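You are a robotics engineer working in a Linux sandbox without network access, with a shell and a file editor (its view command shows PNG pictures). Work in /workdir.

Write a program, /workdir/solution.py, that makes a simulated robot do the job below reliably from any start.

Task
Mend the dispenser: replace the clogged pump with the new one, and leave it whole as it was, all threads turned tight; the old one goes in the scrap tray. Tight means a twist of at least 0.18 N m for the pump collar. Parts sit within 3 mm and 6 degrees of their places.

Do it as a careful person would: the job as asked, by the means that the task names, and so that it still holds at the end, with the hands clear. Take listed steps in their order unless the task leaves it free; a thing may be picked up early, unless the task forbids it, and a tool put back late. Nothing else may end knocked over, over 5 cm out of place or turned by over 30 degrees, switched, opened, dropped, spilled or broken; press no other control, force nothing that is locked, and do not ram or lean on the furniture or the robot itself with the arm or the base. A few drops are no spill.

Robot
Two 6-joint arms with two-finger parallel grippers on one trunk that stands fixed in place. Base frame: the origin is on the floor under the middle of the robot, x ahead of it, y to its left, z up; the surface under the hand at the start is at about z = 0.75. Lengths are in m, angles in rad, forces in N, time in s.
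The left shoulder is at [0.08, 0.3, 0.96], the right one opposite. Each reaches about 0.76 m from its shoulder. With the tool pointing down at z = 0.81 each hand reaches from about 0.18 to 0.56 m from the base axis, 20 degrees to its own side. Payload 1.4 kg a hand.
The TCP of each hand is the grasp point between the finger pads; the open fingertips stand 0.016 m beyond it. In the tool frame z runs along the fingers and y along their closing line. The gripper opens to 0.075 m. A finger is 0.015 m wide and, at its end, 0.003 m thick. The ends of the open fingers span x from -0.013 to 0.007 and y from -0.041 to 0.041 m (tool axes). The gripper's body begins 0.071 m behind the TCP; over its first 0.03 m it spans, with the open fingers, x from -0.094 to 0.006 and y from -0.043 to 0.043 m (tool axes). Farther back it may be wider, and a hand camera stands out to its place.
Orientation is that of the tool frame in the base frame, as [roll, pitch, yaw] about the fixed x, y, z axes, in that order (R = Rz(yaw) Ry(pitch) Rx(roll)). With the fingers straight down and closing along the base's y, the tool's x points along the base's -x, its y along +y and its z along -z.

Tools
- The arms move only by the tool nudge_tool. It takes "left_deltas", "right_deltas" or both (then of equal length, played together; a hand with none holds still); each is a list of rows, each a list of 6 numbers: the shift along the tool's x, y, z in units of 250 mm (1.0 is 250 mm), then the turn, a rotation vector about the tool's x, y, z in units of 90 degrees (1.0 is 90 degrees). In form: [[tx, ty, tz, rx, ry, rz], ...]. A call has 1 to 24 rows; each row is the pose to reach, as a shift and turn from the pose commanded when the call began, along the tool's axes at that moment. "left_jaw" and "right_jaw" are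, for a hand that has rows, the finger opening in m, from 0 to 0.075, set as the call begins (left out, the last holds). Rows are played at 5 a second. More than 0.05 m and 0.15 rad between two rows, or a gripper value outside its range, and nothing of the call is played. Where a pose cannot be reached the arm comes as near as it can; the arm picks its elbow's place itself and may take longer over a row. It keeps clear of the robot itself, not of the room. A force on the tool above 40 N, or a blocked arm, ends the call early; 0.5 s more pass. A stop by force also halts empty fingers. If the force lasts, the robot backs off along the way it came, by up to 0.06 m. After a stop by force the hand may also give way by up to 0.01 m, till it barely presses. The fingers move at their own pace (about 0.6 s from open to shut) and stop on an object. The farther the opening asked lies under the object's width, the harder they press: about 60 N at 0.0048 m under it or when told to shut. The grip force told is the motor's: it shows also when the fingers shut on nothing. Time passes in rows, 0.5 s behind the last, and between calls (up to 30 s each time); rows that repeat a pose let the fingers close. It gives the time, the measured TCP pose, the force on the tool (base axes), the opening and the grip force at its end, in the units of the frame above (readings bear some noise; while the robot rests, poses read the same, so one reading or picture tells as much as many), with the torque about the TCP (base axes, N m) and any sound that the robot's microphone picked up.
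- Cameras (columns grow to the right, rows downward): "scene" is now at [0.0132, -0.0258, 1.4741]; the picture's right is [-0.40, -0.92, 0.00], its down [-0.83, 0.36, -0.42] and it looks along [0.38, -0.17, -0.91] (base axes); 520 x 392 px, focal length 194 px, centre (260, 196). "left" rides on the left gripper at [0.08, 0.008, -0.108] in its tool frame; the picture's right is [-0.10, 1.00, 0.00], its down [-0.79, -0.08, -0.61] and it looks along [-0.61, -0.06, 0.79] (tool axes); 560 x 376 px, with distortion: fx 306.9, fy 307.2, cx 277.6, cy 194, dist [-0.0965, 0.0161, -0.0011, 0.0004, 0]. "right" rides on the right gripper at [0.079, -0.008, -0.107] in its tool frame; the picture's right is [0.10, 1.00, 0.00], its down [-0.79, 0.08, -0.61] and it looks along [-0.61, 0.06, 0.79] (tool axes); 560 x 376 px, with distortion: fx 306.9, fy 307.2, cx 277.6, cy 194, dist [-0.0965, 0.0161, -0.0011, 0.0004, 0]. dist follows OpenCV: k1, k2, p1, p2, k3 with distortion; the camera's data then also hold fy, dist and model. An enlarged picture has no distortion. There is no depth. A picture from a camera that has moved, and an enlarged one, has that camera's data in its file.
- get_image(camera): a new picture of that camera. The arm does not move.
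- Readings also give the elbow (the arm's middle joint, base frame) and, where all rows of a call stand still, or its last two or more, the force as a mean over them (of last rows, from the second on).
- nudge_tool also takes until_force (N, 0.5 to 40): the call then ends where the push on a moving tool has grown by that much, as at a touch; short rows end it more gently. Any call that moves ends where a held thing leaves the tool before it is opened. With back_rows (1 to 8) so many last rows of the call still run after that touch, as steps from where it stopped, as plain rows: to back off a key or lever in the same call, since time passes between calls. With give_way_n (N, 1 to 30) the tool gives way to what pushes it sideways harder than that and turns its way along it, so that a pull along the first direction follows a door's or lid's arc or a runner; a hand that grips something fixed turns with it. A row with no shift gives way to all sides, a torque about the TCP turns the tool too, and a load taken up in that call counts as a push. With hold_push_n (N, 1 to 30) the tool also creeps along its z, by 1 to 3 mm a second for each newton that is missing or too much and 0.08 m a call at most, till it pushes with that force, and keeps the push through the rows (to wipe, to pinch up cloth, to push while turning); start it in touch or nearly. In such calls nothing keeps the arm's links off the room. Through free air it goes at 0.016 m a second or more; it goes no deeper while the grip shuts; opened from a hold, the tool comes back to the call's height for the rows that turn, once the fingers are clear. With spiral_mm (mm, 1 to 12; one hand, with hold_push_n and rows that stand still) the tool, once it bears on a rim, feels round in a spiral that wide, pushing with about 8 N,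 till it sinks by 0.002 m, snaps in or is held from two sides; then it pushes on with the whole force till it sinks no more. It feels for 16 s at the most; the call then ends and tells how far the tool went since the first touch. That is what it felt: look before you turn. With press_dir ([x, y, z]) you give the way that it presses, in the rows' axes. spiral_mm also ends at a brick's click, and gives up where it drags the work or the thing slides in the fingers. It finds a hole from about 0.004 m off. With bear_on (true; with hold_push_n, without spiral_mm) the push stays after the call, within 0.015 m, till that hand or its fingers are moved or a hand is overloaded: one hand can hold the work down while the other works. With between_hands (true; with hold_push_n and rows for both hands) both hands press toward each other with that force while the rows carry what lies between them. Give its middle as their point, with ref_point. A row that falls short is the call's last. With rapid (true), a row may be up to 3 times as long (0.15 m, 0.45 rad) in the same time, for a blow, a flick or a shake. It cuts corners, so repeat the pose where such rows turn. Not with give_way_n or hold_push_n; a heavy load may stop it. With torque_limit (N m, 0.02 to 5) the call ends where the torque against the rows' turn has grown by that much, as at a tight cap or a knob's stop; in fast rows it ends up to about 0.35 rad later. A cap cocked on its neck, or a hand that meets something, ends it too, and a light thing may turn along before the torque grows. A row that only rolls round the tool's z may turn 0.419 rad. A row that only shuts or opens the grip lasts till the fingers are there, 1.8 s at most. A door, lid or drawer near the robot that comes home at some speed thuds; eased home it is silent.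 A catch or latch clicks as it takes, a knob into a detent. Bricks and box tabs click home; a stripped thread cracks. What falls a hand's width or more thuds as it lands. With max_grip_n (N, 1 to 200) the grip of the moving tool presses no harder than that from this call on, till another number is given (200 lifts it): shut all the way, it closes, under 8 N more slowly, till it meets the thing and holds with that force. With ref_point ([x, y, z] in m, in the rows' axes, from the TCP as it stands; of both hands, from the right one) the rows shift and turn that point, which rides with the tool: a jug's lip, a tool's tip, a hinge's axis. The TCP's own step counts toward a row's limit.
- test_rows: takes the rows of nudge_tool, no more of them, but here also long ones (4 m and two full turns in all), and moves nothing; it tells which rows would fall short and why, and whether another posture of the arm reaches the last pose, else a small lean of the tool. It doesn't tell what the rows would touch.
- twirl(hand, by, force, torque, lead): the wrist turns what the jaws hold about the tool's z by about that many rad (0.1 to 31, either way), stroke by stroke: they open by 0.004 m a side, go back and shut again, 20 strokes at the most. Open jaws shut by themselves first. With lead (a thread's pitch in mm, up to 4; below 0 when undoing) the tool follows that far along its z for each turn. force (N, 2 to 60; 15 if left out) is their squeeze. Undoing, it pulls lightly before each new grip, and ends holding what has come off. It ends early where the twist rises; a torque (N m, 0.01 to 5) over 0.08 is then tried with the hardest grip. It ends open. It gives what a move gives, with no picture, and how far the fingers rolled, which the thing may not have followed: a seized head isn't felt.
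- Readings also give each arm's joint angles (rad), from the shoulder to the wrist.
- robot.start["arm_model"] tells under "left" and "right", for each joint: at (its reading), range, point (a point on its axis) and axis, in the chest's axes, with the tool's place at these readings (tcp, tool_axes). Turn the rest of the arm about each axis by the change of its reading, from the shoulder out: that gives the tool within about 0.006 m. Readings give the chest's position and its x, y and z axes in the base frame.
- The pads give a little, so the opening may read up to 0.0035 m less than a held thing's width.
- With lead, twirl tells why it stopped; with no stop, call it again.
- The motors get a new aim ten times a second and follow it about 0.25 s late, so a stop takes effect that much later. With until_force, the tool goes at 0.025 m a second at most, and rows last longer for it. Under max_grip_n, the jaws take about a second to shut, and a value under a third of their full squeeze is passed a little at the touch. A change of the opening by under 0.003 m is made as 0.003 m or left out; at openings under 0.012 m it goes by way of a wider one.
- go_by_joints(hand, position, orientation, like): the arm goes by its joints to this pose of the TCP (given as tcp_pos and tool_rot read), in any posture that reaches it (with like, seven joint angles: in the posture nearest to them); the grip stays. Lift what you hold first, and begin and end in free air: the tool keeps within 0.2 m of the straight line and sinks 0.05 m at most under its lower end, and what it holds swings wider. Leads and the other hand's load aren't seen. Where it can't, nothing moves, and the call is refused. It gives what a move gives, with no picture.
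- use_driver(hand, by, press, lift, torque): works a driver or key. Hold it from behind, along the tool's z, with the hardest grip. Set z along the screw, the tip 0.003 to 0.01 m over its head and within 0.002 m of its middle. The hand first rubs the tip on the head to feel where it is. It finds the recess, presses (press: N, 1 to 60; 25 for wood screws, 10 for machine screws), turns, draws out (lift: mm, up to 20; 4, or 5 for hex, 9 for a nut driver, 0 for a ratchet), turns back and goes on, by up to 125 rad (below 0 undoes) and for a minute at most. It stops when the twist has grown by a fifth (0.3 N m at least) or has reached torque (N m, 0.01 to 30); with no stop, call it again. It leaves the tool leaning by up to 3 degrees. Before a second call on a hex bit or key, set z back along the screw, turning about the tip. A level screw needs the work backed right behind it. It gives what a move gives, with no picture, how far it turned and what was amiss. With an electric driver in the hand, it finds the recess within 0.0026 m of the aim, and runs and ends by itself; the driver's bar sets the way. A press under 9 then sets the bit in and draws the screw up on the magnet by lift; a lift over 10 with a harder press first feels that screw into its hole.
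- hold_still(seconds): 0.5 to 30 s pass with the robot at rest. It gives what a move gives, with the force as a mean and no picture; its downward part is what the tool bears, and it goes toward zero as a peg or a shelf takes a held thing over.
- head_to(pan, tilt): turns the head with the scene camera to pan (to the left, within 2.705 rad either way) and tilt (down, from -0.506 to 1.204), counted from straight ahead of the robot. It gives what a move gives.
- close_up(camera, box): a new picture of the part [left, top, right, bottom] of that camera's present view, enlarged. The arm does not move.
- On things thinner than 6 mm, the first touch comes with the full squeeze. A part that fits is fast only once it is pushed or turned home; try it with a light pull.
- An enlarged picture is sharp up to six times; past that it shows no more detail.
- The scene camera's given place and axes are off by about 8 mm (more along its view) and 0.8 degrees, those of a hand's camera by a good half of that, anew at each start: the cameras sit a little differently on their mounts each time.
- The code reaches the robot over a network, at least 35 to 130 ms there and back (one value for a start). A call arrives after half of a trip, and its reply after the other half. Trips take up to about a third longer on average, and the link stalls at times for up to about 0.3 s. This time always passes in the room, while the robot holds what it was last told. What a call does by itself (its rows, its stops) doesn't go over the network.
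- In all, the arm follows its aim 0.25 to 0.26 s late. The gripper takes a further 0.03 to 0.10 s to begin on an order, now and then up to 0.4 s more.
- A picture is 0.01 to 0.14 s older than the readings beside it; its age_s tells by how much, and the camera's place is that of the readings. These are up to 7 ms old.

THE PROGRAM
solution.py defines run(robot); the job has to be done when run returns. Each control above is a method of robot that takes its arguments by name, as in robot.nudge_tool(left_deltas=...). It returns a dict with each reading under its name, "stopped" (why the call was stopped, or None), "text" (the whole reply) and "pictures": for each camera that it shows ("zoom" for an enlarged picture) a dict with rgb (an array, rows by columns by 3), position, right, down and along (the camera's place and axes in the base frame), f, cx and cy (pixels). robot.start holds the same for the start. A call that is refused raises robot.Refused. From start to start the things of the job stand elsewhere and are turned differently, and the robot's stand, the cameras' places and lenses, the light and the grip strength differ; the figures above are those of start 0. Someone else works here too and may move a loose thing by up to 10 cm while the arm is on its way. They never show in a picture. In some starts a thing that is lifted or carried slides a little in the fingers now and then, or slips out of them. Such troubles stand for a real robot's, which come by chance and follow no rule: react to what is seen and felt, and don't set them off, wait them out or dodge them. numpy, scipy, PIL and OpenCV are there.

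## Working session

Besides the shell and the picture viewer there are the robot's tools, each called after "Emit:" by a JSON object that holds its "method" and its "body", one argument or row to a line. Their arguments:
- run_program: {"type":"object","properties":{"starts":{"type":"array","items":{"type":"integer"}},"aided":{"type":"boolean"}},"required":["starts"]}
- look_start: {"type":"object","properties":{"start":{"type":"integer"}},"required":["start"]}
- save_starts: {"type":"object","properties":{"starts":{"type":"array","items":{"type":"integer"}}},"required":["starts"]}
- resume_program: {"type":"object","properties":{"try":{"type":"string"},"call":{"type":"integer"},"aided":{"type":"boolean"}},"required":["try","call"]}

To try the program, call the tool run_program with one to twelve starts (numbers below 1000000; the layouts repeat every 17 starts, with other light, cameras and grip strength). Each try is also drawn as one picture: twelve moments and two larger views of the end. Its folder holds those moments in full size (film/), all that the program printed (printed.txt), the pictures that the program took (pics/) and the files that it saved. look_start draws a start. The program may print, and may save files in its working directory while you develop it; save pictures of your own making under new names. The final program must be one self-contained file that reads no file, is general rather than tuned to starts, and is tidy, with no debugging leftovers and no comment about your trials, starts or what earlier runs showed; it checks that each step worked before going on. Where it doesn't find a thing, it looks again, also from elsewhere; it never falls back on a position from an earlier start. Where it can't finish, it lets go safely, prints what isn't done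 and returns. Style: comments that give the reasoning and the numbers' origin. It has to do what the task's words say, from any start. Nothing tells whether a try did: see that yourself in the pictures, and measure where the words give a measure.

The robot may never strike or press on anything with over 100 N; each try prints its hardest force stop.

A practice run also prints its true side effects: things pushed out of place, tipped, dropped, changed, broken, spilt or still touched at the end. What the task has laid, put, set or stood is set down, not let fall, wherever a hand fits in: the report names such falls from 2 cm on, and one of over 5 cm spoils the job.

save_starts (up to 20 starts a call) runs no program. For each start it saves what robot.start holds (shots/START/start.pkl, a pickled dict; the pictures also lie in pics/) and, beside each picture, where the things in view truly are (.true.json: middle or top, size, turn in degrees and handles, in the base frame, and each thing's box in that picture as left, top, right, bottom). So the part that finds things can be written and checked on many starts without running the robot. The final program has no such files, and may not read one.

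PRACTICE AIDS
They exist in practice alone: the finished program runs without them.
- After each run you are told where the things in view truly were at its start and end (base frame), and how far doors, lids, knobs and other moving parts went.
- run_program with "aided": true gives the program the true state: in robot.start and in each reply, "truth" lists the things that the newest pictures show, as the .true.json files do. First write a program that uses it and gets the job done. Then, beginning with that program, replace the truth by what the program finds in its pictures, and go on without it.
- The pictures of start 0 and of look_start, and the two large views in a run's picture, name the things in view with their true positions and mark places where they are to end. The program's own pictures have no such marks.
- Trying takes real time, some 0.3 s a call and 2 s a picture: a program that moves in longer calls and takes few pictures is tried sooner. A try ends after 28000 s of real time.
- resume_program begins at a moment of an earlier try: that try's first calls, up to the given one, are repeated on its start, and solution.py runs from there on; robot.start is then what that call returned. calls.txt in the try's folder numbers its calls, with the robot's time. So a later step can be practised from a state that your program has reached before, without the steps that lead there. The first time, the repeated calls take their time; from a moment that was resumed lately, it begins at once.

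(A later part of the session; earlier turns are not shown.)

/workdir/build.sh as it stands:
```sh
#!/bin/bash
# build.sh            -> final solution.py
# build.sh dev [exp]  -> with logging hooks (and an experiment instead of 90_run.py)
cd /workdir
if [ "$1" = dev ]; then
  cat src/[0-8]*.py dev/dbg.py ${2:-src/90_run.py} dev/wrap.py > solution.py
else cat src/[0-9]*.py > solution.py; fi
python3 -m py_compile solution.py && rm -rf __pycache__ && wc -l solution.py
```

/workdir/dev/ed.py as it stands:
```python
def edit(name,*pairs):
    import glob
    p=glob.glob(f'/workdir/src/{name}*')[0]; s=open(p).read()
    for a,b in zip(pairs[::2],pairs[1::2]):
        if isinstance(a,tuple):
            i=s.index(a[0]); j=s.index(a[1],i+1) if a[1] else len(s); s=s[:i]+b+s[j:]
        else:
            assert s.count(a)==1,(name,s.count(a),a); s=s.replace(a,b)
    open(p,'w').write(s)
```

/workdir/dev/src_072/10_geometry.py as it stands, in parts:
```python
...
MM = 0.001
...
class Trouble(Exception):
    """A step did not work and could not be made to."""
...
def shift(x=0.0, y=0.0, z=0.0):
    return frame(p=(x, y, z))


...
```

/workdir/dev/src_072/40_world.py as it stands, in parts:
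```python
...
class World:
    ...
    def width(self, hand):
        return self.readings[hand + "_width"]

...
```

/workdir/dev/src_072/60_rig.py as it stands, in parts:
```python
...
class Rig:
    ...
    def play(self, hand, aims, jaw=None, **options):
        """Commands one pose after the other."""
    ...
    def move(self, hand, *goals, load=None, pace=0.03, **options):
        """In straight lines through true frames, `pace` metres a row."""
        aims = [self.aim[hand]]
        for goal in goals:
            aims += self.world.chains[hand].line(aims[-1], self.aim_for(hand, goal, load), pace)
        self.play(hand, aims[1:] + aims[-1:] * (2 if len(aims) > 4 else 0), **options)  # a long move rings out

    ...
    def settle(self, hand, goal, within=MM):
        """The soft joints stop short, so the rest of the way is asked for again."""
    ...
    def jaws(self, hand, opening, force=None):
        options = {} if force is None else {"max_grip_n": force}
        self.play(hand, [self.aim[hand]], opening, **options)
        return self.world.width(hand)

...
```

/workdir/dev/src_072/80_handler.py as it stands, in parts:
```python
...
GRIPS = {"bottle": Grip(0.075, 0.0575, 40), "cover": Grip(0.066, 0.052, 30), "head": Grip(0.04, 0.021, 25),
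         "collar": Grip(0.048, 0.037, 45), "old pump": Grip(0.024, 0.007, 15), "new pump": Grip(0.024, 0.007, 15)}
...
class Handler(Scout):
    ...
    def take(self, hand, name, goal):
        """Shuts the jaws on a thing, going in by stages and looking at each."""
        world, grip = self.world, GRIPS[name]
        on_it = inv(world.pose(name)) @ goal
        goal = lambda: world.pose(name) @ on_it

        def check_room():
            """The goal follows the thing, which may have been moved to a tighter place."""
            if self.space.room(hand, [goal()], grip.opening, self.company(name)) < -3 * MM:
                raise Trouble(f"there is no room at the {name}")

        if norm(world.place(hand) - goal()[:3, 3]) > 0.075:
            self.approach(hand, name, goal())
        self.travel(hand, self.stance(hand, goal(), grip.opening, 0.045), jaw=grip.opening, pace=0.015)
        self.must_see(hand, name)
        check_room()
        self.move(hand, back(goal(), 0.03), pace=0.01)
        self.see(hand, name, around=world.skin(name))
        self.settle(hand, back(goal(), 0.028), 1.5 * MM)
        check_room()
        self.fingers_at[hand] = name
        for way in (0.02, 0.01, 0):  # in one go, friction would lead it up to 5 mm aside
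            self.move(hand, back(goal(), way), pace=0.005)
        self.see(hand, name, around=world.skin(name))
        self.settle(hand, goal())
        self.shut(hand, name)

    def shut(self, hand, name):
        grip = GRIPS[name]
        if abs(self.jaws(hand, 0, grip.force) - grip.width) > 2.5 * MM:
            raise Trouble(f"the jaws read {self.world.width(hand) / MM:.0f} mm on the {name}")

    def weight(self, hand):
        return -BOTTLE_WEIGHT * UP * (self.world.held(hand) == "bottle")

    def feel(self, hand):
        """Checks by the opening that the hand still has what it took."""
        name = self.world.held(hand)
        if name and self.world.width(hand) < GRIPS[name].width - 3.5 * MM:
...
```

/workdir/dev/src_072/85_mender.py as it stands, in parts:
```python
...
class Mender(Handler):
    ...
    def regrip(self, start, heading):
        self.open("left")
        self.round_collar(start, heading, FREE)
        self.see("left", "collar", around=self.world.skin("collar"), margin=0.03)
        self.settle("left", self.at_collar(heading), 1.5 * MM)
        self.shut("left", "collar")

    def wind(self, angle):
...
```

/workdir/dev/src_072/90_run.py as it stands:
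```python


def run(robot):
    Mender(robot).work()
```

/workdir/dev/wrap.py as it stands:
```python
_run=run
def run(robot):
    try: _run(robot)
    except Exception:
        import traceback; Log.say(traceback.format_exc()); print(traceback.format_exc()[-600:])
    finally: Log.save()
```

```bash
cd /workdir && sed -n 520,710p src/85_mender.py; cat src/60_rig.py
```

```text
            if world.held("left") or world.held("right") or norm(world.place(other) - world.place(name)) > 0.12:
                raise
            if other == "bottle":
                self.carry_to(self.work_spot(name))
            else:
                self.repark(other)

    def fetch(self, name):
        """Takes a part with a grip that serves for the next step, after setting it right if need be."""
        world, hand, ends = self.world, self.hand_for(name), []
        if name == "head":  # best so that it can go on with its nozzle as it was
            ends = [(0.01 * abs(turn), world.pose("bottle") @ self.seats[name] @ spin(turn))
                    for turn in np.arange(-180, 180, 45) * DEG]
        for _ in range(7):
            try:
                if name in self.fallen and "pump" not in name and not world.parent(name):
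                    self.find_attitude(name)
                if name == "head" and not tumbled(world.pose(name)):
                    self.find_nozzle()
                return self.pick(hand, name, self.choose_grip([hand], name, ends)[1])
            except NoRoom:
                if world.held(hand) or world.parent(name):
                    raise
                self.make_room(name)
        raise Trouble(f"the {name} can't be taken")

    def neck(self, heights=(0.095, 0.175)):
        """Points round the top of the dispenser."""
        return apply(self.world.pose("bottle"), lattice([-0.02, 0.02], [-0.02, 0.02], heights).reshape(-1, 3))

    def way_on(self, name):
        """Chooses how the hand is turned to put its part on. Returns the hand's frame by the part's height."""
        world = self.world
        family = world.family("bottle")
        ahead = world.chains["left"].ahead(world.place("bottle"))
        # The head goes on with its nozzle as it was if there is room for that; else it is turned afterwards.
        liked, price = ahead, 2 * MM
        if name == "head":
            liked, price = angles_of(self.holding("left", world.pose("bottle") @ self.seats[name]))[0], 15 * MM
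        options = [(price * abs(off), liked + off) for off in np.arange(-180, 180, 10) * DEG]

        def worth(heading):
            low, high = (self.holding("left", self.over_bottle(z, heading)) for z in (SEAT[name], self.GATES[name][0]))
            return self.space.room("left", [low, high, back(low, 0.04)], GRIPS[name].opening, family)

        heading = best(options, worth, -5 * MM, f"there is no room to put the {name} on")
        if name != "head":
            return lambda z: self.over_bottle(z, heading)
        world.loosen("new pump", doubt(0.6, 0, 0, 0))  # its play in the neck is as much as the head forgives
        turn = spin(yaw_of(inv(world.pose("new pump")) @ self.over_bottle(0, heading)))
        return lambda z: world.pose("new pump") @ shift(z=z - SEAT["new pump"]) @ turn

    def line_up(self, name, at, z, load=None):
        """Brings the held part to a height on the axis, by both hands' cameras."""
        self.move("left", self.holding("left", at(z + 0.004)), pace=0.008, load=load)
        around = self.neck((0.135, 0.185)) if name == "head" else self.neck()
        for _ in range(2):
            for camera, margin in (("right", 0.015), ("left", 0.025)):
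                self.see(camera, name, "bottle", around=around, margin=margin)
            self.settle("left", self.holding("left", at(z)), 0.6 * MM)

    def put_on(self, name):
        world = self.world
        self.steady()
        if world.held("left") != name:
            self.fetch(name)
        if not self.steadied:
            self.rest("left")
            self.steady()
        at, gates = self.way_on(name), self.GATES[name]
        z = SEAT[name] + self.THREAD * (name == "collar")
        above = lambda: world.between("bottle", name)[2, 3] - z

        def press(force, T=np.eye(4)):
            with suppress(Trouble):  # a hard push may end as a blocked arm
                self.move("left", world.pose("bottle") @ shift(z=above()) @ T @ seated, load=force * UP)

        self.bring("left", at(gates[0] + 0.008))
        for gate in gates[:-1]:
            self.line_up(name, at, gate)
        for attempt in range(7):
            self.line_up(name, at, gates[-1], FREE if attempt else None)
            seated = inv(world.pose("bottle")) @ self.holding("left", at(z))  # the hand's frame, in the bottle's
            spiral = shift(*0.5 * MM * np.sqrt(attempt) * toward(2.4 * attempt))  # each attempt a little aside
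            self.lower("left", world.pose("bottle") @ spiral @ seated)
            self.see("right", name, "bottle", around=self.neck())
            # Caught on a rim, it is wriggled under a light push; if friction holds it there, it is set on anew.
            for k in range(4):
                if above() > 4 * MM:
                    press(4, frame(rotation((-1) ** k * 10 * DEG * UP), 0.4 * MM * k * toward(2.4 * k)))
            if above() < 4 * MM:
                break
        else:
            raise Trouble(f"the {name} does not go on")
        if name == "head":
            press(12)
        if name == "cover":  # it snaps home at 15 to 20 N, and pops off at a small pull
            self.heard = ""
            for force in range(12, 37, 4):
                press(force)
                if "snap" in self.heard:
                    break
        self.feel("left")
        self.open("left", "bottle", 2 * UP)
        if above() < 0:  # it can't be lower than its seat: the fingers have slid down on it
            world.put(name, "bottle", shift(z=z) @ spin(yaw_of(world.between("bottle", name))), world.SEATED)
        self.back_off("left")
        if name == "cover":
            self.check_snap()

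    def check_snap(self):
        """A loose cover stands only 1 mm higher than a fast one, so this goes by the last sound that it made."""
        if self.heard.rfind("snap") <= self.heard.rfind("pop"):
            self.fitted.discard("cover")
            raise Trouble("the cover is not snapped home")

    def nozzle_error(self):
        """How far the nozzle points from where it did, give or take 1.5 degrees."""
        world, tried = self.world, []
        for _ in range(3):
            # The bottle turns a little in the holder's fingers, so both turns are taken from one picture.
            world.loosen("bottle", doubt(0, 0, 0, 6))
            world.loosen("head", doubt(0, 0, 0, 8))
            if self.find_nozzle(tried).gain["bottle"] > 12:  # about 25 from a side where the holder doesn't hide it
                break
        return yaw_of(inv(self.seats["head"]) @ world.between("bottle", "head"))

    def aim_nozzle(self):
        """Turns the head on its stem till the nozzle points as it did, to a quarter of the 6 degrees allowed."""
        world = self.world
        for turns_left in range(3, -1, -1):
            off = self.nozzle_error()
            if abs(off) < (1.5 if turns_left else 3.5) * DEG:
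                return
            if turns_left:
                end = world.pose("head") @ spin(-np.clip(off, -np.pi / 2, np.pi / 2))
                self.take("left", "head", self.choose_grip(["left"], "head", [(0, end)])[1])
                world.rehang("head", "left")
                self.move("left", self.holding("left", end))
                self.settle("left", self.holding("left", end))
                self.open("left", "bottle")
                self.back_off("left")
        raise Trouble("the nozzle does not point as it did")

    def sits_right(self, name):
        """Sees from two sides that a part fits the pictures better on its seat than 5 or 10 mm above it."""
        world, scores, share = self.world, np.zeros(3), 0
        seat = shift(z=SEAT[name]) @ spin(yaw_of(world.between("bottle", name)))
        for camera in HANDS:
            self.see(camera, "bottle", around=self.neck())
            view, fits = self.picture(camera, self.neck(), 0.012), []
            with world.supposing():
                for z in (0, 5 * MM, 10 * MM):
                    world.put(name, "bottle", shift(z=z) @ seat, doubt(0.8, 0.5, 0.7, 1))  # with the pump's play
                    fits.append(world.match(camera, view, world.family("bottle"))[0])
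            scores += [max(fit.score, 0) for fit in fits]
            share += fits[0].share[name] / 2
        return scores.argmax() == 0 and share >= self.SEEN

    def screw_on(self):
        """Turns the collar down in steps, small ones once it begins to bite, until the twist is well over 0.18 N m."""
        world = self.world
        self.steady()
        first, last = self.stroke()
        self.take("left", "collar", self.at_collar(last))
        heading, torque = last, 0
        for _ in range(150):  # three turns take about 70 steps
            step = 15 * DEG if torque < self.BITES else 4 * DEG
            if heading - step < first - 5 * DEG:
                self.regrip(heading, last)
                heading = last
            heading -= step
            self.wind(-step)
            self.move("left", self.at_collar(heading), load=3 * UP)
            if abs(world.width("left") - GRIPS["collar"].width) > 2.5 * MM:
                raise Trouble("the fingers slid off the collar")
            torque = world.readings["left_moment"][2]
            if torque > self.BITES:
                torque = self.call("hold_still", seconds=1)["left_moment"][2]
                if torque > self.TIGHT:
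                    break
        else:
            raise Trouble("the collar does not get tight")
        self.open("left")
        self.back_off("left")


# --------------------------------------------------------------------- rig

FREE = np.zeros(3)  # no force on the tool


class Rig:
    """The robot, moved in true coordinates."""

    WIND_UP = 0.055  # m that the command may lead the tool; from 0.06 m the robot takes the arm for blocked
    ROW_UNITS = np.repeat([0.25, np.pi / 2], 3)

    def __init__(self, robot):
        self.robot, self.world = robot, World(robot.start)
        self.space = Space(self.world)
        self.aim = dict(self.world.read)  # the commanded poses, from which rows count
        self.heard = ""

    def call(self, name, **arguments):
        try:
            reply = getattr(self.robot, name)(**arguments)
        except self.robot.Refused as refusal:
            raise Trouble(f"the robot refused {name}: {refusal}")
        self.world.note(reply)
        self.heard += str(reply.get("heard", ""))
        return reply

    def force(self, hand):
        return np.array(self.world.readings[hand + "_contact_force"])

    def rows(self, hand, aims):
        return {hand + "_deltas": [list(untwist(inv(self.aim[hand]) @ T) / self.ROW_UNITS) for T in aims]}

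    def play(self, hand, aims, jaw=None, **options):
        """Commands one pose after the other."""
        if jaw is not None:
            options[hand + "_jaw"] = float(jaw)
        for first in range(0, len(aims), 24):
            part = aims[first:first + 24]
            reply = self.call("nudge_tool", **self.rows(hand, part), **options)
            self.aim[hand] = part[-1]
            if reply["stopped"] or "out of reach" in reply["text"]:
                # A stop leaves both hands commanded to where they are.
                self.aim.update({h: self.world.read[h] for h in (HANDS if reply["stopped"] else [hand])})
                raise Trouble(f"the {hand} hand was stopped: {reply['stopped'] or 'out of reach'}")

    def aim_for(self, hand, goal, load):
        """The command that brings a hand to a true frame.

        load: the force on the tool there, which the soft joints must be wound
        up against. With None they stay wound up as they are."""
        read, now, aim = self.world.as_read(hand, goal), self.world.read[hand], self.aim[hand]
        if load is None:
            return frame(read[:3, :3] @ now[:3, :3].T @ aim[:3, :3], aim[:3, 3] + read[:3, 3] - now[:3, 3])
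        chain = self.world.chains[hand]
        q, _ = chain.solve(read, self.world.q[hand])
        T, _, J = chain.forward(q)
        return read @ inv(T) @ chain.forward(q - J[:3].T @ load / chain.STIFFNESS)[0]

    def move(self, hand, *goals, load=None, pace=0.03, **options):
        """In straight lines through true frames, `pace` metres a row."""
        aims = [self.aim[hand]]
        for goal in goals:
            aims += self.world.chains[hand].line(aims[-1], self.aim_for(hand, goal, load), pace)
        self.play(hand, aims[1:] + aims[-1:] * (2 if len(aims) > 4 else 0), **options)  # a long move rings out

    def edge_to(self, hand, goal, skip=()):
        """A short move. At the end of its reach the hand leans and shifts, in the plane between its fingers."""
        heading, lean, roll = angles_of(goal)
        changes = sorted(lattice([0, 0.02, -0.02], np.array([0, 12, -12, 24, -24]) * DEG).reshape(-1, 2),
                         key=lambda change: np.abs(change) @ [1, 0.08])
        for k, (ahead, more) in enumerate(changes):
            T = tool(goal[:3, 3] + ahead * toward(heading), heading, lean + more, roll)
            if k == 0 or self.space.room(hand, [T], self.world.width(hand), skip) > -3 * MM:
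                aims = self.world.chains[hand].line(self.aim[hand], self.aim_for(hand, T, FREE), 0.02)
                if "short" not in self.call("test_rows", **self.rows(hand, aims))["text"]:
                    return self.move(hand, T, load=FREE, pace=0.01)
        raise Trouble(f"the {hand} arm is at the end of its reach")

    def bear(self, hand, load):
        """Stays where it is, under this force on the tool."""
        self.move(hand, self.world.pose(hand), load=load, pace=0.008)

    def settle(self, hand, goal, within=MM):
        """The soft joints stop short, so the rest of the way is asked for again."""
        for _ in range(4):
            now = self.world.pose(hand)
            miss = (goal - now)[:3, 3] * [1, 1, 0.4]  # friction holds the height more loosely
            if norm(miss) < within and norm(untwist(inv(now) @ goal)[3:]) < 15 * within:
                return
            if norm(self.force(hand)) > 14:  # friction and the bottle give up to 10 N
                self.bear(hand, FREE)
                raise Trouble(f"something is in the {hand} hand's way")
            self.move(hand, goal)

    def travel(self, hand, goal, jaw=None, load=FREE, skip=(), pace=0.03):
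        """To a true frame by a free way."""
        opening = max(self.world.width(hand), jaw or 0)
        self.move(hand, *self.space.route(hand, goal, opening, skip), load=load, jaw=jaw, pace=pace)
        if norm(self.world.place(hand) - goal[:3, 3]) > 0.02:
            raise Trouble(f"something holds the {hand} hand back")

    def jaws(self, hand, opening, force=None):
        options = {} if force is None else {"max_grip_n": force}
        self.play(hand, [self.aim[hand]], opening, **options)
        return self.world.width(hand)

    def lower(self, hand, goal, depth=0.012):
        """Down the vertical through a true frame till the hand is held up, `depth` past it at most.

        Returns how far above the frame it stopped. Friction both stalls the joints for a
        while and reads as up to 3 N, so it takes a stall and a push together."""
        above = lambda: self.world.place(hand)[2] - goal[2, 3]
        still, step = 0, 0.004
        while above() > -depth and still < (2 if self.force(hand)[2] > 3 else 12):
            before = above()
            self.move(hand, shift(z=before - step) @ goal, pace=0.004)
            still = still + 1 if before - above() < 0.35 * step else 0
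        return above()
```

```bash
cd /workdir/dev && cat > /tmp/e.py <<'EOF'
from ed import edit
edit('80', '''        self.settle(hand, goal())
        self.shut(hand, name)

    def shut(self, hand, name):
        grip = GRIPS[name]
        if abs(self.jaws(hand, 0, grip.force) - grip.width) > 2.5 * MM:
''', '''        self.settle(hand, goal())
        self.jaws(hand, 0, grip.force)
        if "pump" in name and world.width(hand) > grip.width + 2.5 * MM:
            # A finger's corner is on the boss, which is 5 mm thicker than the stem. The stem has length to spare.
            self.jaws(hand, grip.opening)
            on_it = shift(z=4 * MM) @ on_it
            self.move(hand, goal())
            self.settle(hand, goal())
            self.jaws(hand, 0, grip.force)
        self.check_grip(hand, name)

    def check_grip(self, hand, name):
        if abs(self.world.width(hand) - GRIPS[name].width) > 2.5 * MM:
''')
edit('85', '''        self.shut("left", "collar")
''', '''        self.jaws("left", 0, GRIPS["collar"].force)
        self.check_grip("left", "collar")
''')
edit('85', '''            if abs(world.width("left") - GRIPS["collar"].width) > 2.5 * MM:
                raise Trouble("the fingers slid off the collar")
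''', '''            self.check_grip("left", "collar")
''')
edit('60', '''        self.play(hand, [self.aim[hand]], opening, **options)
        return self.world.width(hand)
''', '''        self.play(hand, [self.aim[hand]], opening, **options)
''')
EOF
PYTHONPATH=.:$PYTHONPATH python3 /tmp/e.py; cd ..; grep -n "self.jaws(\|\.shut(" src/*.py; grep -n "shut\|jaws" dev/dbg.py dev/wrap.py; diff -r dev/src_072 src; ./build.sh dev
```

```text
src/80_handler.py:167:        self.jaws(hand, 0, grip.force)
src/80_handler.py:170:            self.jaws(hand, grip.opening)
src/80_handler.py:174:            self.jaws(hand, 0, grip.force)
src/80_handler.py:243:                self.jaws(hand, 0, 3)
src/80_handler.py:248:        self.jaws(hand, GRIPS[self.fingers_at[hand]].opening)
src/85_mender.py:472:        self.jaws("left", 0, GRIPS["collar"].force)
diff -r dev/src_072/60_rig.py src/60_rig.py
107d106
<         return self.world.width(hand)
diff -r dev/src_072/80_handler.py src/80_handler.py
167c167,175
<         self.shut(hand, name)
---
>         self.jaws(hand, 0, grip.force)
>         if "pump" in name and world.width(hand) > grip.width + 2.5 * MM:
>             # A finger's corner is on the boss, which is 5 mm thicker than the stem. The stem has length to spare.
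>             self.jaws(hand, grip.opening)
>             on_it = shift(z=4 * MM) @ on_it
>             self.move(hand, goal())
>             self.settle(hand, goal())
>             self.jaws(hand, 0, grip.force)
>         self.check_grip(hand, name)
169,171c177,178
<     def shut(self, hand, name):
<         grip = GRIPS[name]
<         if abs(self.jaws(hand, 0, grip.force) - grip.width) > 2.5 * MM:
---
>     def check_grip(self, hand, name):
>         if abs(self.world.width(hand) - GRIPS[name].width) > 2.5 * MM:
diff -r dev/src_072/85_mender.py src/85_mender.py
472c472,473
<         self.shut("left", "collar")
---
>         self.jaws("left", 0, GRIPS["collar"].force)
>         self.check_grip("left", "collar")
694,695c695
<             if abs(world.width("left") - GRIPS["collar"].width) > 2.5 * MM:
<                 raise Trouble("the fingers slid off the collar")
---
>             self.check_grip("left", "collar")
2519 solution.py
```

Emit:
{"method": "run_program", "body": {
  "starts": [163,161]
}}

```text
start 163: the program ran to its end; ended at 1017 s after 823 calls; force stops 0; side effects: none; picture: runs/073_start163/film.png
truly, at the start (base frame, m): hand wash dispenser middle [0.462, 0.227, 0.81], turned -67.0 degrees; new pump middle [0.579, 0.306, 0.826], turned -84.0 degrees; pump head middle [0.458, 0.225, 0.904], turned -67.0 degrees; pump collar middle [0.462, 0.227, 0.867], turned -67.0 degrees; dust cover middle [0.462, 0.227, 0.884], turned -67.0 degrees; clogged pump middle [0.462, 0.227, 0.839], turned -67.0 degrees; disp scrap top [0.465, -0.294, 0.754], turned -64.0 degrees; scrap tray middle [0.465, -0.294, 0.759], turned -64.0 degrees; green spares tray middle [0.579, 0.306, 0.793], turned -84.0 degrees; crumpled wet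 wipe middle [0.694, -0.176, 0.762], its own corners [[0.628, -0.137, 0.778], [0.66, -0.213, 0.753], [0.73, -0.23, 0.77], [0.719, -0.133, 0.753]], 54% lying open; fresh wet wipe middle [0.74, -0.291, 0.76], its own corners [[0.664, -0.272, 0.76], [0.665, -0.31, 0.76], [0.815, -0.31, 0.76], [0.814, -0.272, 0.76]], 65% lying open; pack of wet wipes middle [0.74, -0.292, 0.759]; plastic basket middle [0.773, -0.243, 0.788], turned -90.0 degrees; dish cloth middle [0.643, -0.592, 0.751], its own corners [[0.548, -0.493, 0.751], [0.543, -0.681, 0.751], [0.731, -0.688, 0.751], [0.737, -0.5, 0.751]], 100% lying open; folded wet wipe middle [0.808, -0.17, 0.755], its own corners [[0.775, -0.132, 0.753], [0.774, -0.132, 0.753], [0.775, -0.133, 0.754], [0.776, -0.132, 0.754]], 27% lying open
truly, at the end (base frame, m): hand wash dispenser middle [0.458, 0.231, 0.81], turned -68.0 degrees; new pump middle [0.457, 0.231, 0.839], turned -165.0 degrees; pump head middle [0.454, 0.23, 0.904], turned -68.0 degrees; pump collar middle [0.458, 0.231, 0.867], turned 3.0 degrees; dust cover middle [0.458, 0.231, 0.884], turned -113.0 degrees; clogged pump middle [0.463, -0.302, 0.764], turned -28.0 degrees; disp scrap top [0.467, -0.295, 0.754], turned -65.0 degrees; scrap tray middle [0.467, -0.295, 0.759], turned -65.0 degrees; green spares tray middle [0.578, 0.306, 0.793], turned -84.0 degrees
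the left hand was stopped: stopped in row 14 (left hand): the held thing left the tool; the commanded pose is now the measured one; looking again
the dispenser is mended

start 161: the program ran to its end; ended at 970 s after 765 calls; force stops 0; side effects: none; picture: runs/073_start161/film.png
truly, at the start (base frame, m): hand wash dispenser middle [0.341, -0.074, 0.81], turned -81.0 degrees; new pump middle [0.409, 0.167, 0.826], turned -57.0 degrees; pump head middle [0.337, -0.074, 0.904], turned -81.0 degrees; pump collar middle [0.341, -0.074, 0.867], turned -81.0 degrees; dust cover middle [0.341, -0.074, 0.884], turned -81.0 degrees; disp scrap top [0.332, -0.357, 0.754], turned -88.0 degrees; scrap tray middle [0.332, -0.357, 0.759], turned -88.0 degrees; green spares tray middle [0.409, 0.167, 0.793], turned -57.0 degrees; crumpled wet wipe middle [0.594, -0.326, 0.762], its own corners [[0.528, -0.287, 0.778], [0.56, -0.363, 0.753], [0.63, -0.38, 0.77], [0.619, -0.283, 0.753]], 54% lying open; pack of wet wipes middle [0.64, -0.442, 0.759]; plastic basket middle [0.673, -0.393, 0.788], turned -90.0 degrees; leaflet middle [0.643, 0.093, 0.883], turned -84.0 degrees; folded wet wipe middle [0.708, -0.32, 0.755], its own corners [[0.675, -0.282, 0.753], [0.674, -0.282, 0.753], [0.675, -0.283, 0.754], [0.676, -0.282, 0.754]], 27% lying open
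truly, at the end (base frame, m): hand wash dispenser middle [0.345, -0.077, 0.81], turned -82.0 degrees; new pump middle [0.344, -0.077, 0.839], turned -159.0 degrees; pump head middle [0.34, -0.078, 0.904], turned -80.0 degrees; pump collar middle [0.345, -0.077, 0.867], turned -63.0 degrees; dust cover middle [0.345, -0.077, 0.884], turned -124.0 degrees; clogged pump middle [0.33, -0.353, 0.764], turned 173.0 degrees; disp scrap top [0.332, -0.357, 0.754], turned -88.0 degrees; scrap tray middle [0.332, -0.357, 0.759], turned -88.0 degrees; green spares tray middle [0.408, 0.168, 0.793], turned -57.0 degrees; crumpled wet wipe middle [0.594, -0.326, 0.762], its own corners [[0.528, -0.287, 0.778], [0.56, -0.363, 0.753], [0.63, -0.38, 0.77], [0.619, -0.283, 0.753]], 54% lying open; fresh wet wipe middle [0.64, -0.441, 0.76], its own corners [[0.564, -0.422, 0.76], [0.565, -0.46, 0.76], [0.715, -0.46, 0.76], [0.714, -0.422, 0.76]], 65% lying open; pack of wet wipes middle [0.64, -0.442, 0.759]
there is no place where both hands can work on the bottle; looking again
the dispenser is mended
```

```bash
cd /workdir && grep -n ">>\|!!" runs/073_start163/log.txt | cut -c1-150 | sed -n 1,140p | awk '{$1="";printf "%s |", $0} NR%4==0{print ""}'; echo; cat dev/dbg.py | head -80; cat dev/L.py | head -40
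```

```text
 survey @2 t3 | locate scene scrap @7 t8 | locate scene spares @10 t8 | locate scene bottle @13 t8 |
 take_off cover @19 t28 | steady @19 t28 | carry_bottle @19 t28 | set_down left @35 t52 |
 park left @97 t132 | set_down left @97 t132 | take_off head @111 t147 | find_nozzle @111 t147 |
 park left @130 t166 | set_down left @130 t166 | take_off collar @144 t181 | unscrew @144 t181 |
 park left @242 t341 | set_down left @242 t341 | scrap_old_pump @257 t375 | release @258 t379 |
 fetch old pump @262 t384 | put_on new pump @306 t441 | steady @306 t441 | fetch new pump @323 t464 |
 way_on new pump @339 t482 | sits_right new pump @386 t524 | put_on collar @390 t524 | fetch collar @390 t524 |
 way_on collar @403 t541 | screw_on @436 t569 | sits_right collar @579 t740 | put_on head @583 t740 |
 fetch head @583 t740 | find_nozzle @583 t740 | way_on head @603 t762 | aim_nozzle @629 t788 |
 find_nozzle @629 t788 | find_nozzle @649 t806 | sits_right head @654 t811 | put_on cover @658 t811 |
 fetch cover @658 t811 | way_on cover @675 t832 | withdraw @676 t837 | TROUBLE the left hand was stopped: stopped in row 14 (left hand): the held thing left the tool; the commanded pose is now the measured one [('f |
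 survey @689 t859 | locate scene cover @697 t861 | put_on cover @698 t861 | steady @698 t861 |
 fetch cover @715 t888 | find_attitude cover @715 t888 | way_on cover @730 t903 | sits_right cover @767 t942 |
 release @772 t948 | carry_bottle @778 t963 | set_down left @796 t984 |
import pickle,copy,sys,traceback
np.set_printoptions(precision=2,suppress=True,linewidth=170)
TN={'bottle':'hand wash dispenser','cover':'dust cover','head':'pump head','collar':'pump collar','old pump':'clogged pump','new pump':'new pump','spares':'green spares tray','scrap':'scrap tray'}
def truth_pose(t): return standing(t['centre'],t['yaw']*DEG,t['foot_top_z'][0])
def drawfit(view,fit,text='',sc=1):
    im=cv2.resize(view.rgb,None,fx=sc,fy=sc,interpolation=cv2.INTER_CUBIC)
    if hasattr(fit,'marks'):
        for u,g in zip(fit.where,fit.good): cv2.circle(im,tuple(int(round(v)) for v in (u+.5)*sc-.5),1,(0,255,0) if g else (255,0,255),-1)
    cv2.putText(im,text,(3,im.shape[0]-6),0,0.42,(255,255,0),1,cv2.LINE_AA)
    return im
def tile(ims,cols,out='/workdir/m.png'):
    h=max(i.shape[0] for i in ims);w=max(i.shape[1] for i in ims)
    W=np.zeros((h*((len(ims)+cols-1)//cols),w*cols,3),np.uint8)
    for k,i in enumerate(ims): W[h*(k//cols):h*(k//cols)+i.shape[0],w*(k%cols):w*(k%cols)+i.shape[1]]=i
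    cv2.imwrite(out,W[...,::-1])
_Fit_init=Fit.__init__
def _fi(self,view,bodies,scene,z,*a,**k):
    _Fit_init(self,view,bodies,scene,z,*a,**k)
    if hasattr(self,'marks'): self.where=self.marks.pixels(scene(self.z)[0])
Fit.__init__=_fi
def shares(fit): return ' '.join('%s %.2f/%d'%(n,fit.share[n],fit.gain[n]) for n in fit.share)
class Log:
    """dev only: logs every call, and world + picture at each match."""
    lines=[]; looks=[]; calls=[]; truth={}; n=0; pic=None; tag=''
    @classmethod
    def say(c,*a):
        c.lines.append(' '.join(str(x) for x in a)); open('log.txt','w').write('\n'.join(c.lines)+'\n')
    @classmethod
    def save(c): pickle.dump(c.states,open('states.pkl','wb')); pickle.dump(c.looks,open('looks.pkl','wb')); pickle.dump(c.calls,open('calls.pkl','wb'))
def extra(r): return ' | '.join(l for l in r['text'].split('\n') if l.strip() and not any(l.startswith(k) for k in('t:','left_','right_','chest','head pan','left joints','right joints','truth')))[:400]
if 'Rig' in globals():
    _call=Rig.call
    def _c(self,name,**kw):
        r=_call(self,name,**kw); Log.n+=1
        Log.calls.append((name,kw,{a:b for a,b in r.items() if a not in('pictures','arm_model')}))
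        if r.get('truth'):
            for t in r['truth']: Log.truth[t['name']]=dict(t,n=Log.n)
        for k,p in (r.get('pictures') or {}).items():
            Log.pic=dict({a:b for a,b in p.items() if a!='rgb'},file='%03d_%s.png'%(Log.n,k))
        if name not in("get_image","close_up","test_rows"):
            h=kw.get('hand') or ('right' if 'right_deltas' in kw else 'left')
            o={k:(np.round(v,3).tolist() if not isinstance(v,(str,bool)) else v) for k,v in kw.items() if 'deltas' not in k and k!='hand'}
            d=kw.get(h+'_deltas')
            if h+'_tcp_pos' in r:
                Log.say(' #%d t%.0f %s %s'%(Log.n,r['t'],name[:5],h[0]),'' if d is None else '%dx%s'%(len(d),np.round(np.array(d[-1])*[250,250,250,90,90,90],1).tolist()),o or '','p',np.round(self.world.place(h)*1e3,1).tolist(),'F',r[h+'_contact_force'],'Mz',r[h+'_moment'][2],'w %.1f g %.0f'%(r[h+'_width']*1e3,r[h+'_grip_force']),extra(r))
        return r
    Rig.call=_c
    _match=World.match
    def _m(self,camera,view,names,*a,**k):
        st={k_:copy.deepcopy(v) for k_,v in self.__dict__.items() if k_ not in('chains','readings')}
        st['readings']={a_:b for a_,b in self.readings.items() if a_ not in('pictures','truth','arm_model','text')}
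        if Log.pic and sum(e['n']==Log.n for e in Log.looks[-8:])<6: Log.looks.append(dict(n=Log.n,tag=Log.tag,camera=camera,names=list(names),pic=Log.pic,state=st,truth=dict(Log.truth)))
        fit,basis=_match(self,camera,view,names,*a,**k)
        if Log.pic: Log.say(' #%d look %s x%.1f z2 %.0f'%(Log.n,camera,view.f/307,fit.z@fit.z),shares(fit))
        return fit,basis
    World.match=_m
def tell(rig,*names):
    for n in names:
        t=Log.truth.get(TN[n]); s='    = %s'%n
        if n in rig.world.things:
            T=rig.world.pose(n); s+=' est %s yaw %.0f tilt %.1f'%(np.round(T[:3,3]*1e3,1).tolist(),yaw_of(T)/DEG,tilt_of(T)/DEG)
        if t: s+=' TRUE(#%d) %s z %s yaw %s tilt %s'%(t['n'],t['centre'],t['foot_top_z'],t['yaw'],t['tilt'])
        Log.say(s)

def state_of(m):
    w={k:v for k,v in m.world.__dict__.items() if k not in('chains','readings')}
    w['chains']={h:c.__dict__ for h,c in m.world.chains.items()}
    w['readings']={a:b for a,b in m.world.readings.items() if a not in('pictures','truth','arm_model','text')}
    own={k:v for k,v in m.__dict__.items() if k not in('robot','world','space','lenses','rise','survey')}
    return dict(world=w,own=own,bumps=m.space.bumps,maps=(m.space.to_edge.astype(np.float16),m.space.to_clutter.astype(np.float16)),lenses={c:(v.f,v.centre,v.size) for c,v in m.lenses.items()},n=Log.n)
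def restore(robot,S):
    m=Mender.__new__(Mender); m.robot=robot; m.fallen=set(); m.__dict__.update(S['own']); w=m.world=World.__new__(World); w.__dict__.update(S['world']); w.chains={}
    for h,d in S['world']['chains'].items(): w.chains[h]=Chain.__new__(Chain); w.chains[h].__dict__.update(d)
    m.space=Space(w); m.space.charted=True; m.space.bumps=list(S.get("bumps",[])); m.space.to_edge,m.space.to_clutter=[a.astype(float) for a in S['maps']]; m.lenses={}
    for c,(f,ce,si) in S['lenses'].items(): v=m.lenses[c]=View.__new__(View); v.f,v.centre,v.size=f,ce,si
    Log.base=S['n']+S.get('base',0)
    return m
Log.states={}; Log.base=0; Log.depth=0
def _step(name):
    f=getattr(Mender,name)
import sys,pickle,json,glob,time,copy
for f in sorted(glob.glob('/workdir/src/[1-8]*.py')): exec(compile(open(f).read(),f,'exec'))
exec(compile(open('/workdir/dev/dbg.py').read(),'dbg.py','exec'))
def load(run): return pickle.load(open(f'/workdir/runs/{run}/log.pkl','rb'))
def rundir(run): return sorted(glob.glob(f'/workdir/runs/{run}*'))[0]
start0=pickle.load(open('/workdir/shots/0/start.pkl','rb'))
def looks(run):
    d=rundir(run); L=pickle.load(open(d+'/looks.pkl','rb'))
    for e in L: e['dir']=d
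    return {e['n']:e for e in L[::-1]}
def view_of(e): return View(dict(e['pic'],rgb=cv2.imread(e['dir']+'/pics/'+e['pic']['file'])[...,::-1]))
def world_of(e):
    w=World.__new__(World); w.__dict__.update(copy.deepcopy(e['state']))
    w.chains={h:Chain(start0['arm_model'][h],np.array(start0['chest position'])) for h in HANDS}
    return w
def calls(run): return pickle.load(open(rundir(run)+'/calls.pkl','rb'))
_files={}
def picfile(d,n):
    if d not in _files:
        C=pickle.load(open(d+'/calls.pkl','rb')); ns=[i+1 for i,c in enumerate(C) if c[0] in('get_image','close_up')]
        F=sorted((f for f in glob.glob(d+'/pics/*.png') if '/000_' not in f),key=lambda f:int(f.split('/')[-1].split('_')[0]))
        if len(F)!=len(ns): print('pics',len(F),'calls',len(ns))
        _files[d]=dict(zip(ns,F[-len(ns):]))
    return _files[d][n]
def view_of(e): return View(dict(e['pic'],rgb=cv2.imread(picfile(e['dir'],e['n']))[...,::-1]))
class NoRobot:
    class Refused(Exception): pass
def state(run,n=None,step=None):
    d=rundir(run)
    if step: n=int(__import__('re').search(r'>> %s\s*@(\d+)'%step,open(d+'/log.txt').read())[1])
    Log.say=lambda *a:0
    return restore(NoRobot,pickle.loads(pickle.load(open(d+'/states.pkl','rb'))[n]))
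def mapim(s,extra=[]):
    sp=s.space; im=np.zeros(sp.to_edge.shape+(3,),np.uint8); im[sp.to_edge>0]=(150,110,40); im[sp.to_clutter<0]=(255,0,0)
    im=cv2.resize(im,None,fx=2,fy=2,interpolation=cv2.INTER_NEAREST)
    for solid,T in sp.ROBOT+[p for n in s.world.things for p in s.world.bulk(n)]+extra:
        q=(apply(T,solid.points)[:,1::-1]-[-.7,0])/.0025; cv2.polylines(im,[cv2.convexHull(q.astype(np.int32))],True,(255,255,255),1)
    return np.ascontiguousarray(im[280::-1,500:60:-1])
```

```bash
cd /workdir && grep -n -B25 -A25 "!!" runs/073_start161/log.txt | cut -c1-200 | head -90
```

```text
51- #16 look scene x4.9 z2 11 bottle 0.16/-15 old pump 0.00/0 collar 0.14/-8 head 0.52/9 cover 0.25/-3
52- #16 look scene x4.9 z2 4 bottle 0.09/-17 old pump 0.00/0 collar 0.16/-7 head 0.39/4 cover 0.32/-2
53- #16 look scene x4.9 z2 1 bottle 0.10/-17 old pump 0.00/0 collar 0.26/-4 head 0.23/-3 cover 0.44/6
54- #16 look scene x4.9 z2 1 bottle 0.31/-2 old pump 0.00/0 collar 0.84/19 head 0.73/20 cover 0.51/10
55- #16 look scene x4.9 z2 1 bottle 0.28/-5 old pump 0.00/0 collar 0.81/19 head 0.70/20 cover 0.53/11
56- #16 look scene x4.9 z2 1 bottle 0.28/-5 old pump 0.00/0 collar 0.84/22 head 0.71/21 cover 0.53/11
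57- #16 look scene x4.9 z2 2 bottle 0.82/24 old pump 0.00/0 collar 0.85/22 head 0.69/20 cover 0.54/12
58- #16 look scene x4.9 z2 2 bottle 0.88/27 old pump 0.00/0 collar 0.82/21 head 0.67/18 cover 0.55/12
59- #16 look scene x4.9 z2 1 bottle 0.23/-6 old pump 0.00/0 collar 0.77/20 head 0.73/21 cover 0.51/10
60- #16 look scene x4.7 z2 8 bottle 0.01/-26 old pump 0.33/0 collar 0.01/-11 head 0.10/-11 cover 0.04/-13
61- #16 look scene x4.7 z2 8 bottle 0.02/-25 old pump 0.00/0 collar 0.01/-11 head 0.11/-10 cover 0.04/-13
62- #16 look scene x4.7 z2 4 bottle 0.13/-18 old pump 0.00/0 collar 0.00/-12 head 0.00/-19 cover 0.00/-19
63- #16 look scene x4.7 z2 8 bottle 0.00/-25 old pump 0.00/0 collar 0.00/-11 head 0.09/-11 cover 0.04/-13
64- #16 look scene x4.7 z2 9 bottle 0.01/-25 old pump 0.00/0 collar 0.00/-12 head 0.17/-6 cover 0.02/-14
65- #16 look scene x4.7 z2 8 bottle 0.00/-26 old pump 0.33/0 collar 0.01/-11 head 0.13/-9 cover 0.03/-13
66-    = bottle est [349.1, -82.3, 750.0] yaw 8 tilt 0.0
67- #17 t28 nudge l 12x[23.5, -278.0, 3.3, 17.2, 4.7, 41.6] {'left_jaw': 0.024} p [383.2, 170.2, 987.9] F [-0.9, 0.7, -1.0] Mz 0.01 w 23.8 g 0 
68- #18 look left x2.0 z2 2 spares 0.89/46 new pump 0.89/58
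69- #19 t31 nudge l 12x[172.6, 205.7, -73.6, -16.8, -5.0, -42.2]  p [261.1, 419.0, 999.0] F [0.9, 0.0, 0.9] Mz -0.04 w 23.8 g 0 
70-    = bottle est [347.3, -80.2, 750.0] yaw 8 tilt 0.0
71-    = spares est [413.9, 162.9, 750.0] yaw 33 tilt 0.0
72-    = scrap est [341.3, -369.5, 750.0] yaw 92 tilt 0.0
73->> take_off cover @19 t31
74->> steady  @19 t31
75->> withdraw  @19 t31
76:!! TROUBLE there is no place where both hands can work on the bottle [('strip', 1771), ('take_off', 2022), ('steady', 1945), ('work_spot', 1910), ('best', 956)]
77- #20 t36 nudge l 1x[-0.0, -0.0, -0.0, -0.0, 0.0, 0.0]  p [261.1, 419.0, 999.1] F [0.9, 0.3, 0.6] Mz 0.03 w 23.8 g 0 
78- #21 t36 nudge r 1x[0.0, -0.0, 0.0, 0.0, 0.0, -0.0]  p [259.1, -420.4, 998.4] F [0.4, 0.7, -0.4] Mz -0.01 w 75.0 g 0 
79->> survey  @21 t36
80- #22 t37 nudge l 1x[0.0, 0.0, 0.0, 0.0, 0.0, 0.0]  p [261.1, 419.0, 999.1] F [1.3, 0.0, -0.9] Mz 0.04 w 23.8 g 0 
81- #23 t38 nudge r 1x[0.0, 0.0, 0.0, 0.0, 0.0, 0.0]  p [259.1, -420.4, 998.4] F [0.3, -0.1, 0.6] Mz -0.02 w 75.0 g 0 
82- #24 t39 head_ l  {'pan': 0, 'tilt': 1.1} p [261.1, 419.0, 999.1] F [0.5, -0.7, -0.8] Mz -0.01 w 23.8 g 0 
83- #27 look scene x5.2 z2 3 scrap 0.79/179
84- #28 look scene x5.2 z2 1 spares 0.87/76 new pump 0.94/49
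85- #29 look scene x5.3 z2 0 bottle 0.57/12 old pump 0.00/0 collar 0.82/22 head 0.69/20 cover 0.58/15
86- #29 look scene x5.3 z2 0 bottle 0.55/11 old pump 0.00/0 collar 0.82/22 head 0.69/20 cover 0.60/16
87- #29 look scene x5.3 z2 0 bottle 0.52/9 old pump 0.00/0 collar 0.82/22 head 0.69/20 cover 0.59/15
88-    = bottle est [346.4, -79.6, 750.0] yaw 8 tilt 0.0
89-    = spares est [413.5, 162.3, 750.0] yaw 33 tilt 0.0
90-    = scrap est [337.6, -367.6, 750.0] yaw 92 tilt 0.0
91->> take_off cover @29 t39
92->> steady  @29 t39
93->> carry_bottle  @29 t39
94- #30 t52 nudge l 24x[144.9, -375.6, -10.2, 75.2, -20.7, 84.7] {'left_jaw': 0.075} p [333.2, 17.4, 952.2] F [1.8, 0.1, 1.3] Mz -0.03 w 75.0 g 0 
95- #31 t53 nudge l 4x[50.4, 0.6, 31.3, -0.0, -0.0, 0.0] {'left_jaw': 0.075} p [332.2, 19.1, 892.4] F [0.3, 0.2, 1.1] Mz 0.01 w 75.0 g 0 
96- #32 look left x1.2 z2 2 bottle 0.86/38 old pump 1.00/9 collar 0.54/5 head 0.92/13 cover 0.81/20
97- #33 t55 nudge l 6x[-5.2, 0.7, 58.3, 0.0, -0.3, -0.3] {'left_jaw': 0.075} p [336.3, -25.4, 860.6] F [-0.7, 0.3, 0.1] Mz -0.04 w 75.0 g 0 
98- #34 look left x1.0 z2 5 bottle 0.91/41 old pump 0.92/6 collar 0.71/6 head 0.85/12 cover 0.88/20
99- #35 t57 nudge l 2x[0.0, -2.4, 16.6, -0.4, -0.4, -0.6]  p [336.5, -36.1, 851.5] F [-0.8, 0.8, 0.8] Mz 0.01 w 75.0 g 0 
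100- #36 look left x1.4 z2 0 bottle 0.75/52 old pump 0.77/4 collar 0.60/6 head 0.00/0 cover 0.93/9
101- #37 t58 nudge l 1x[-0.9, -0.6, 2.3, -0.0, 0.2, -0.0]  p [337.6, -39.0, 851.4] F [-1.2, 1.6, 1.4] Mz -0.06 w 75.0 g 0 
```

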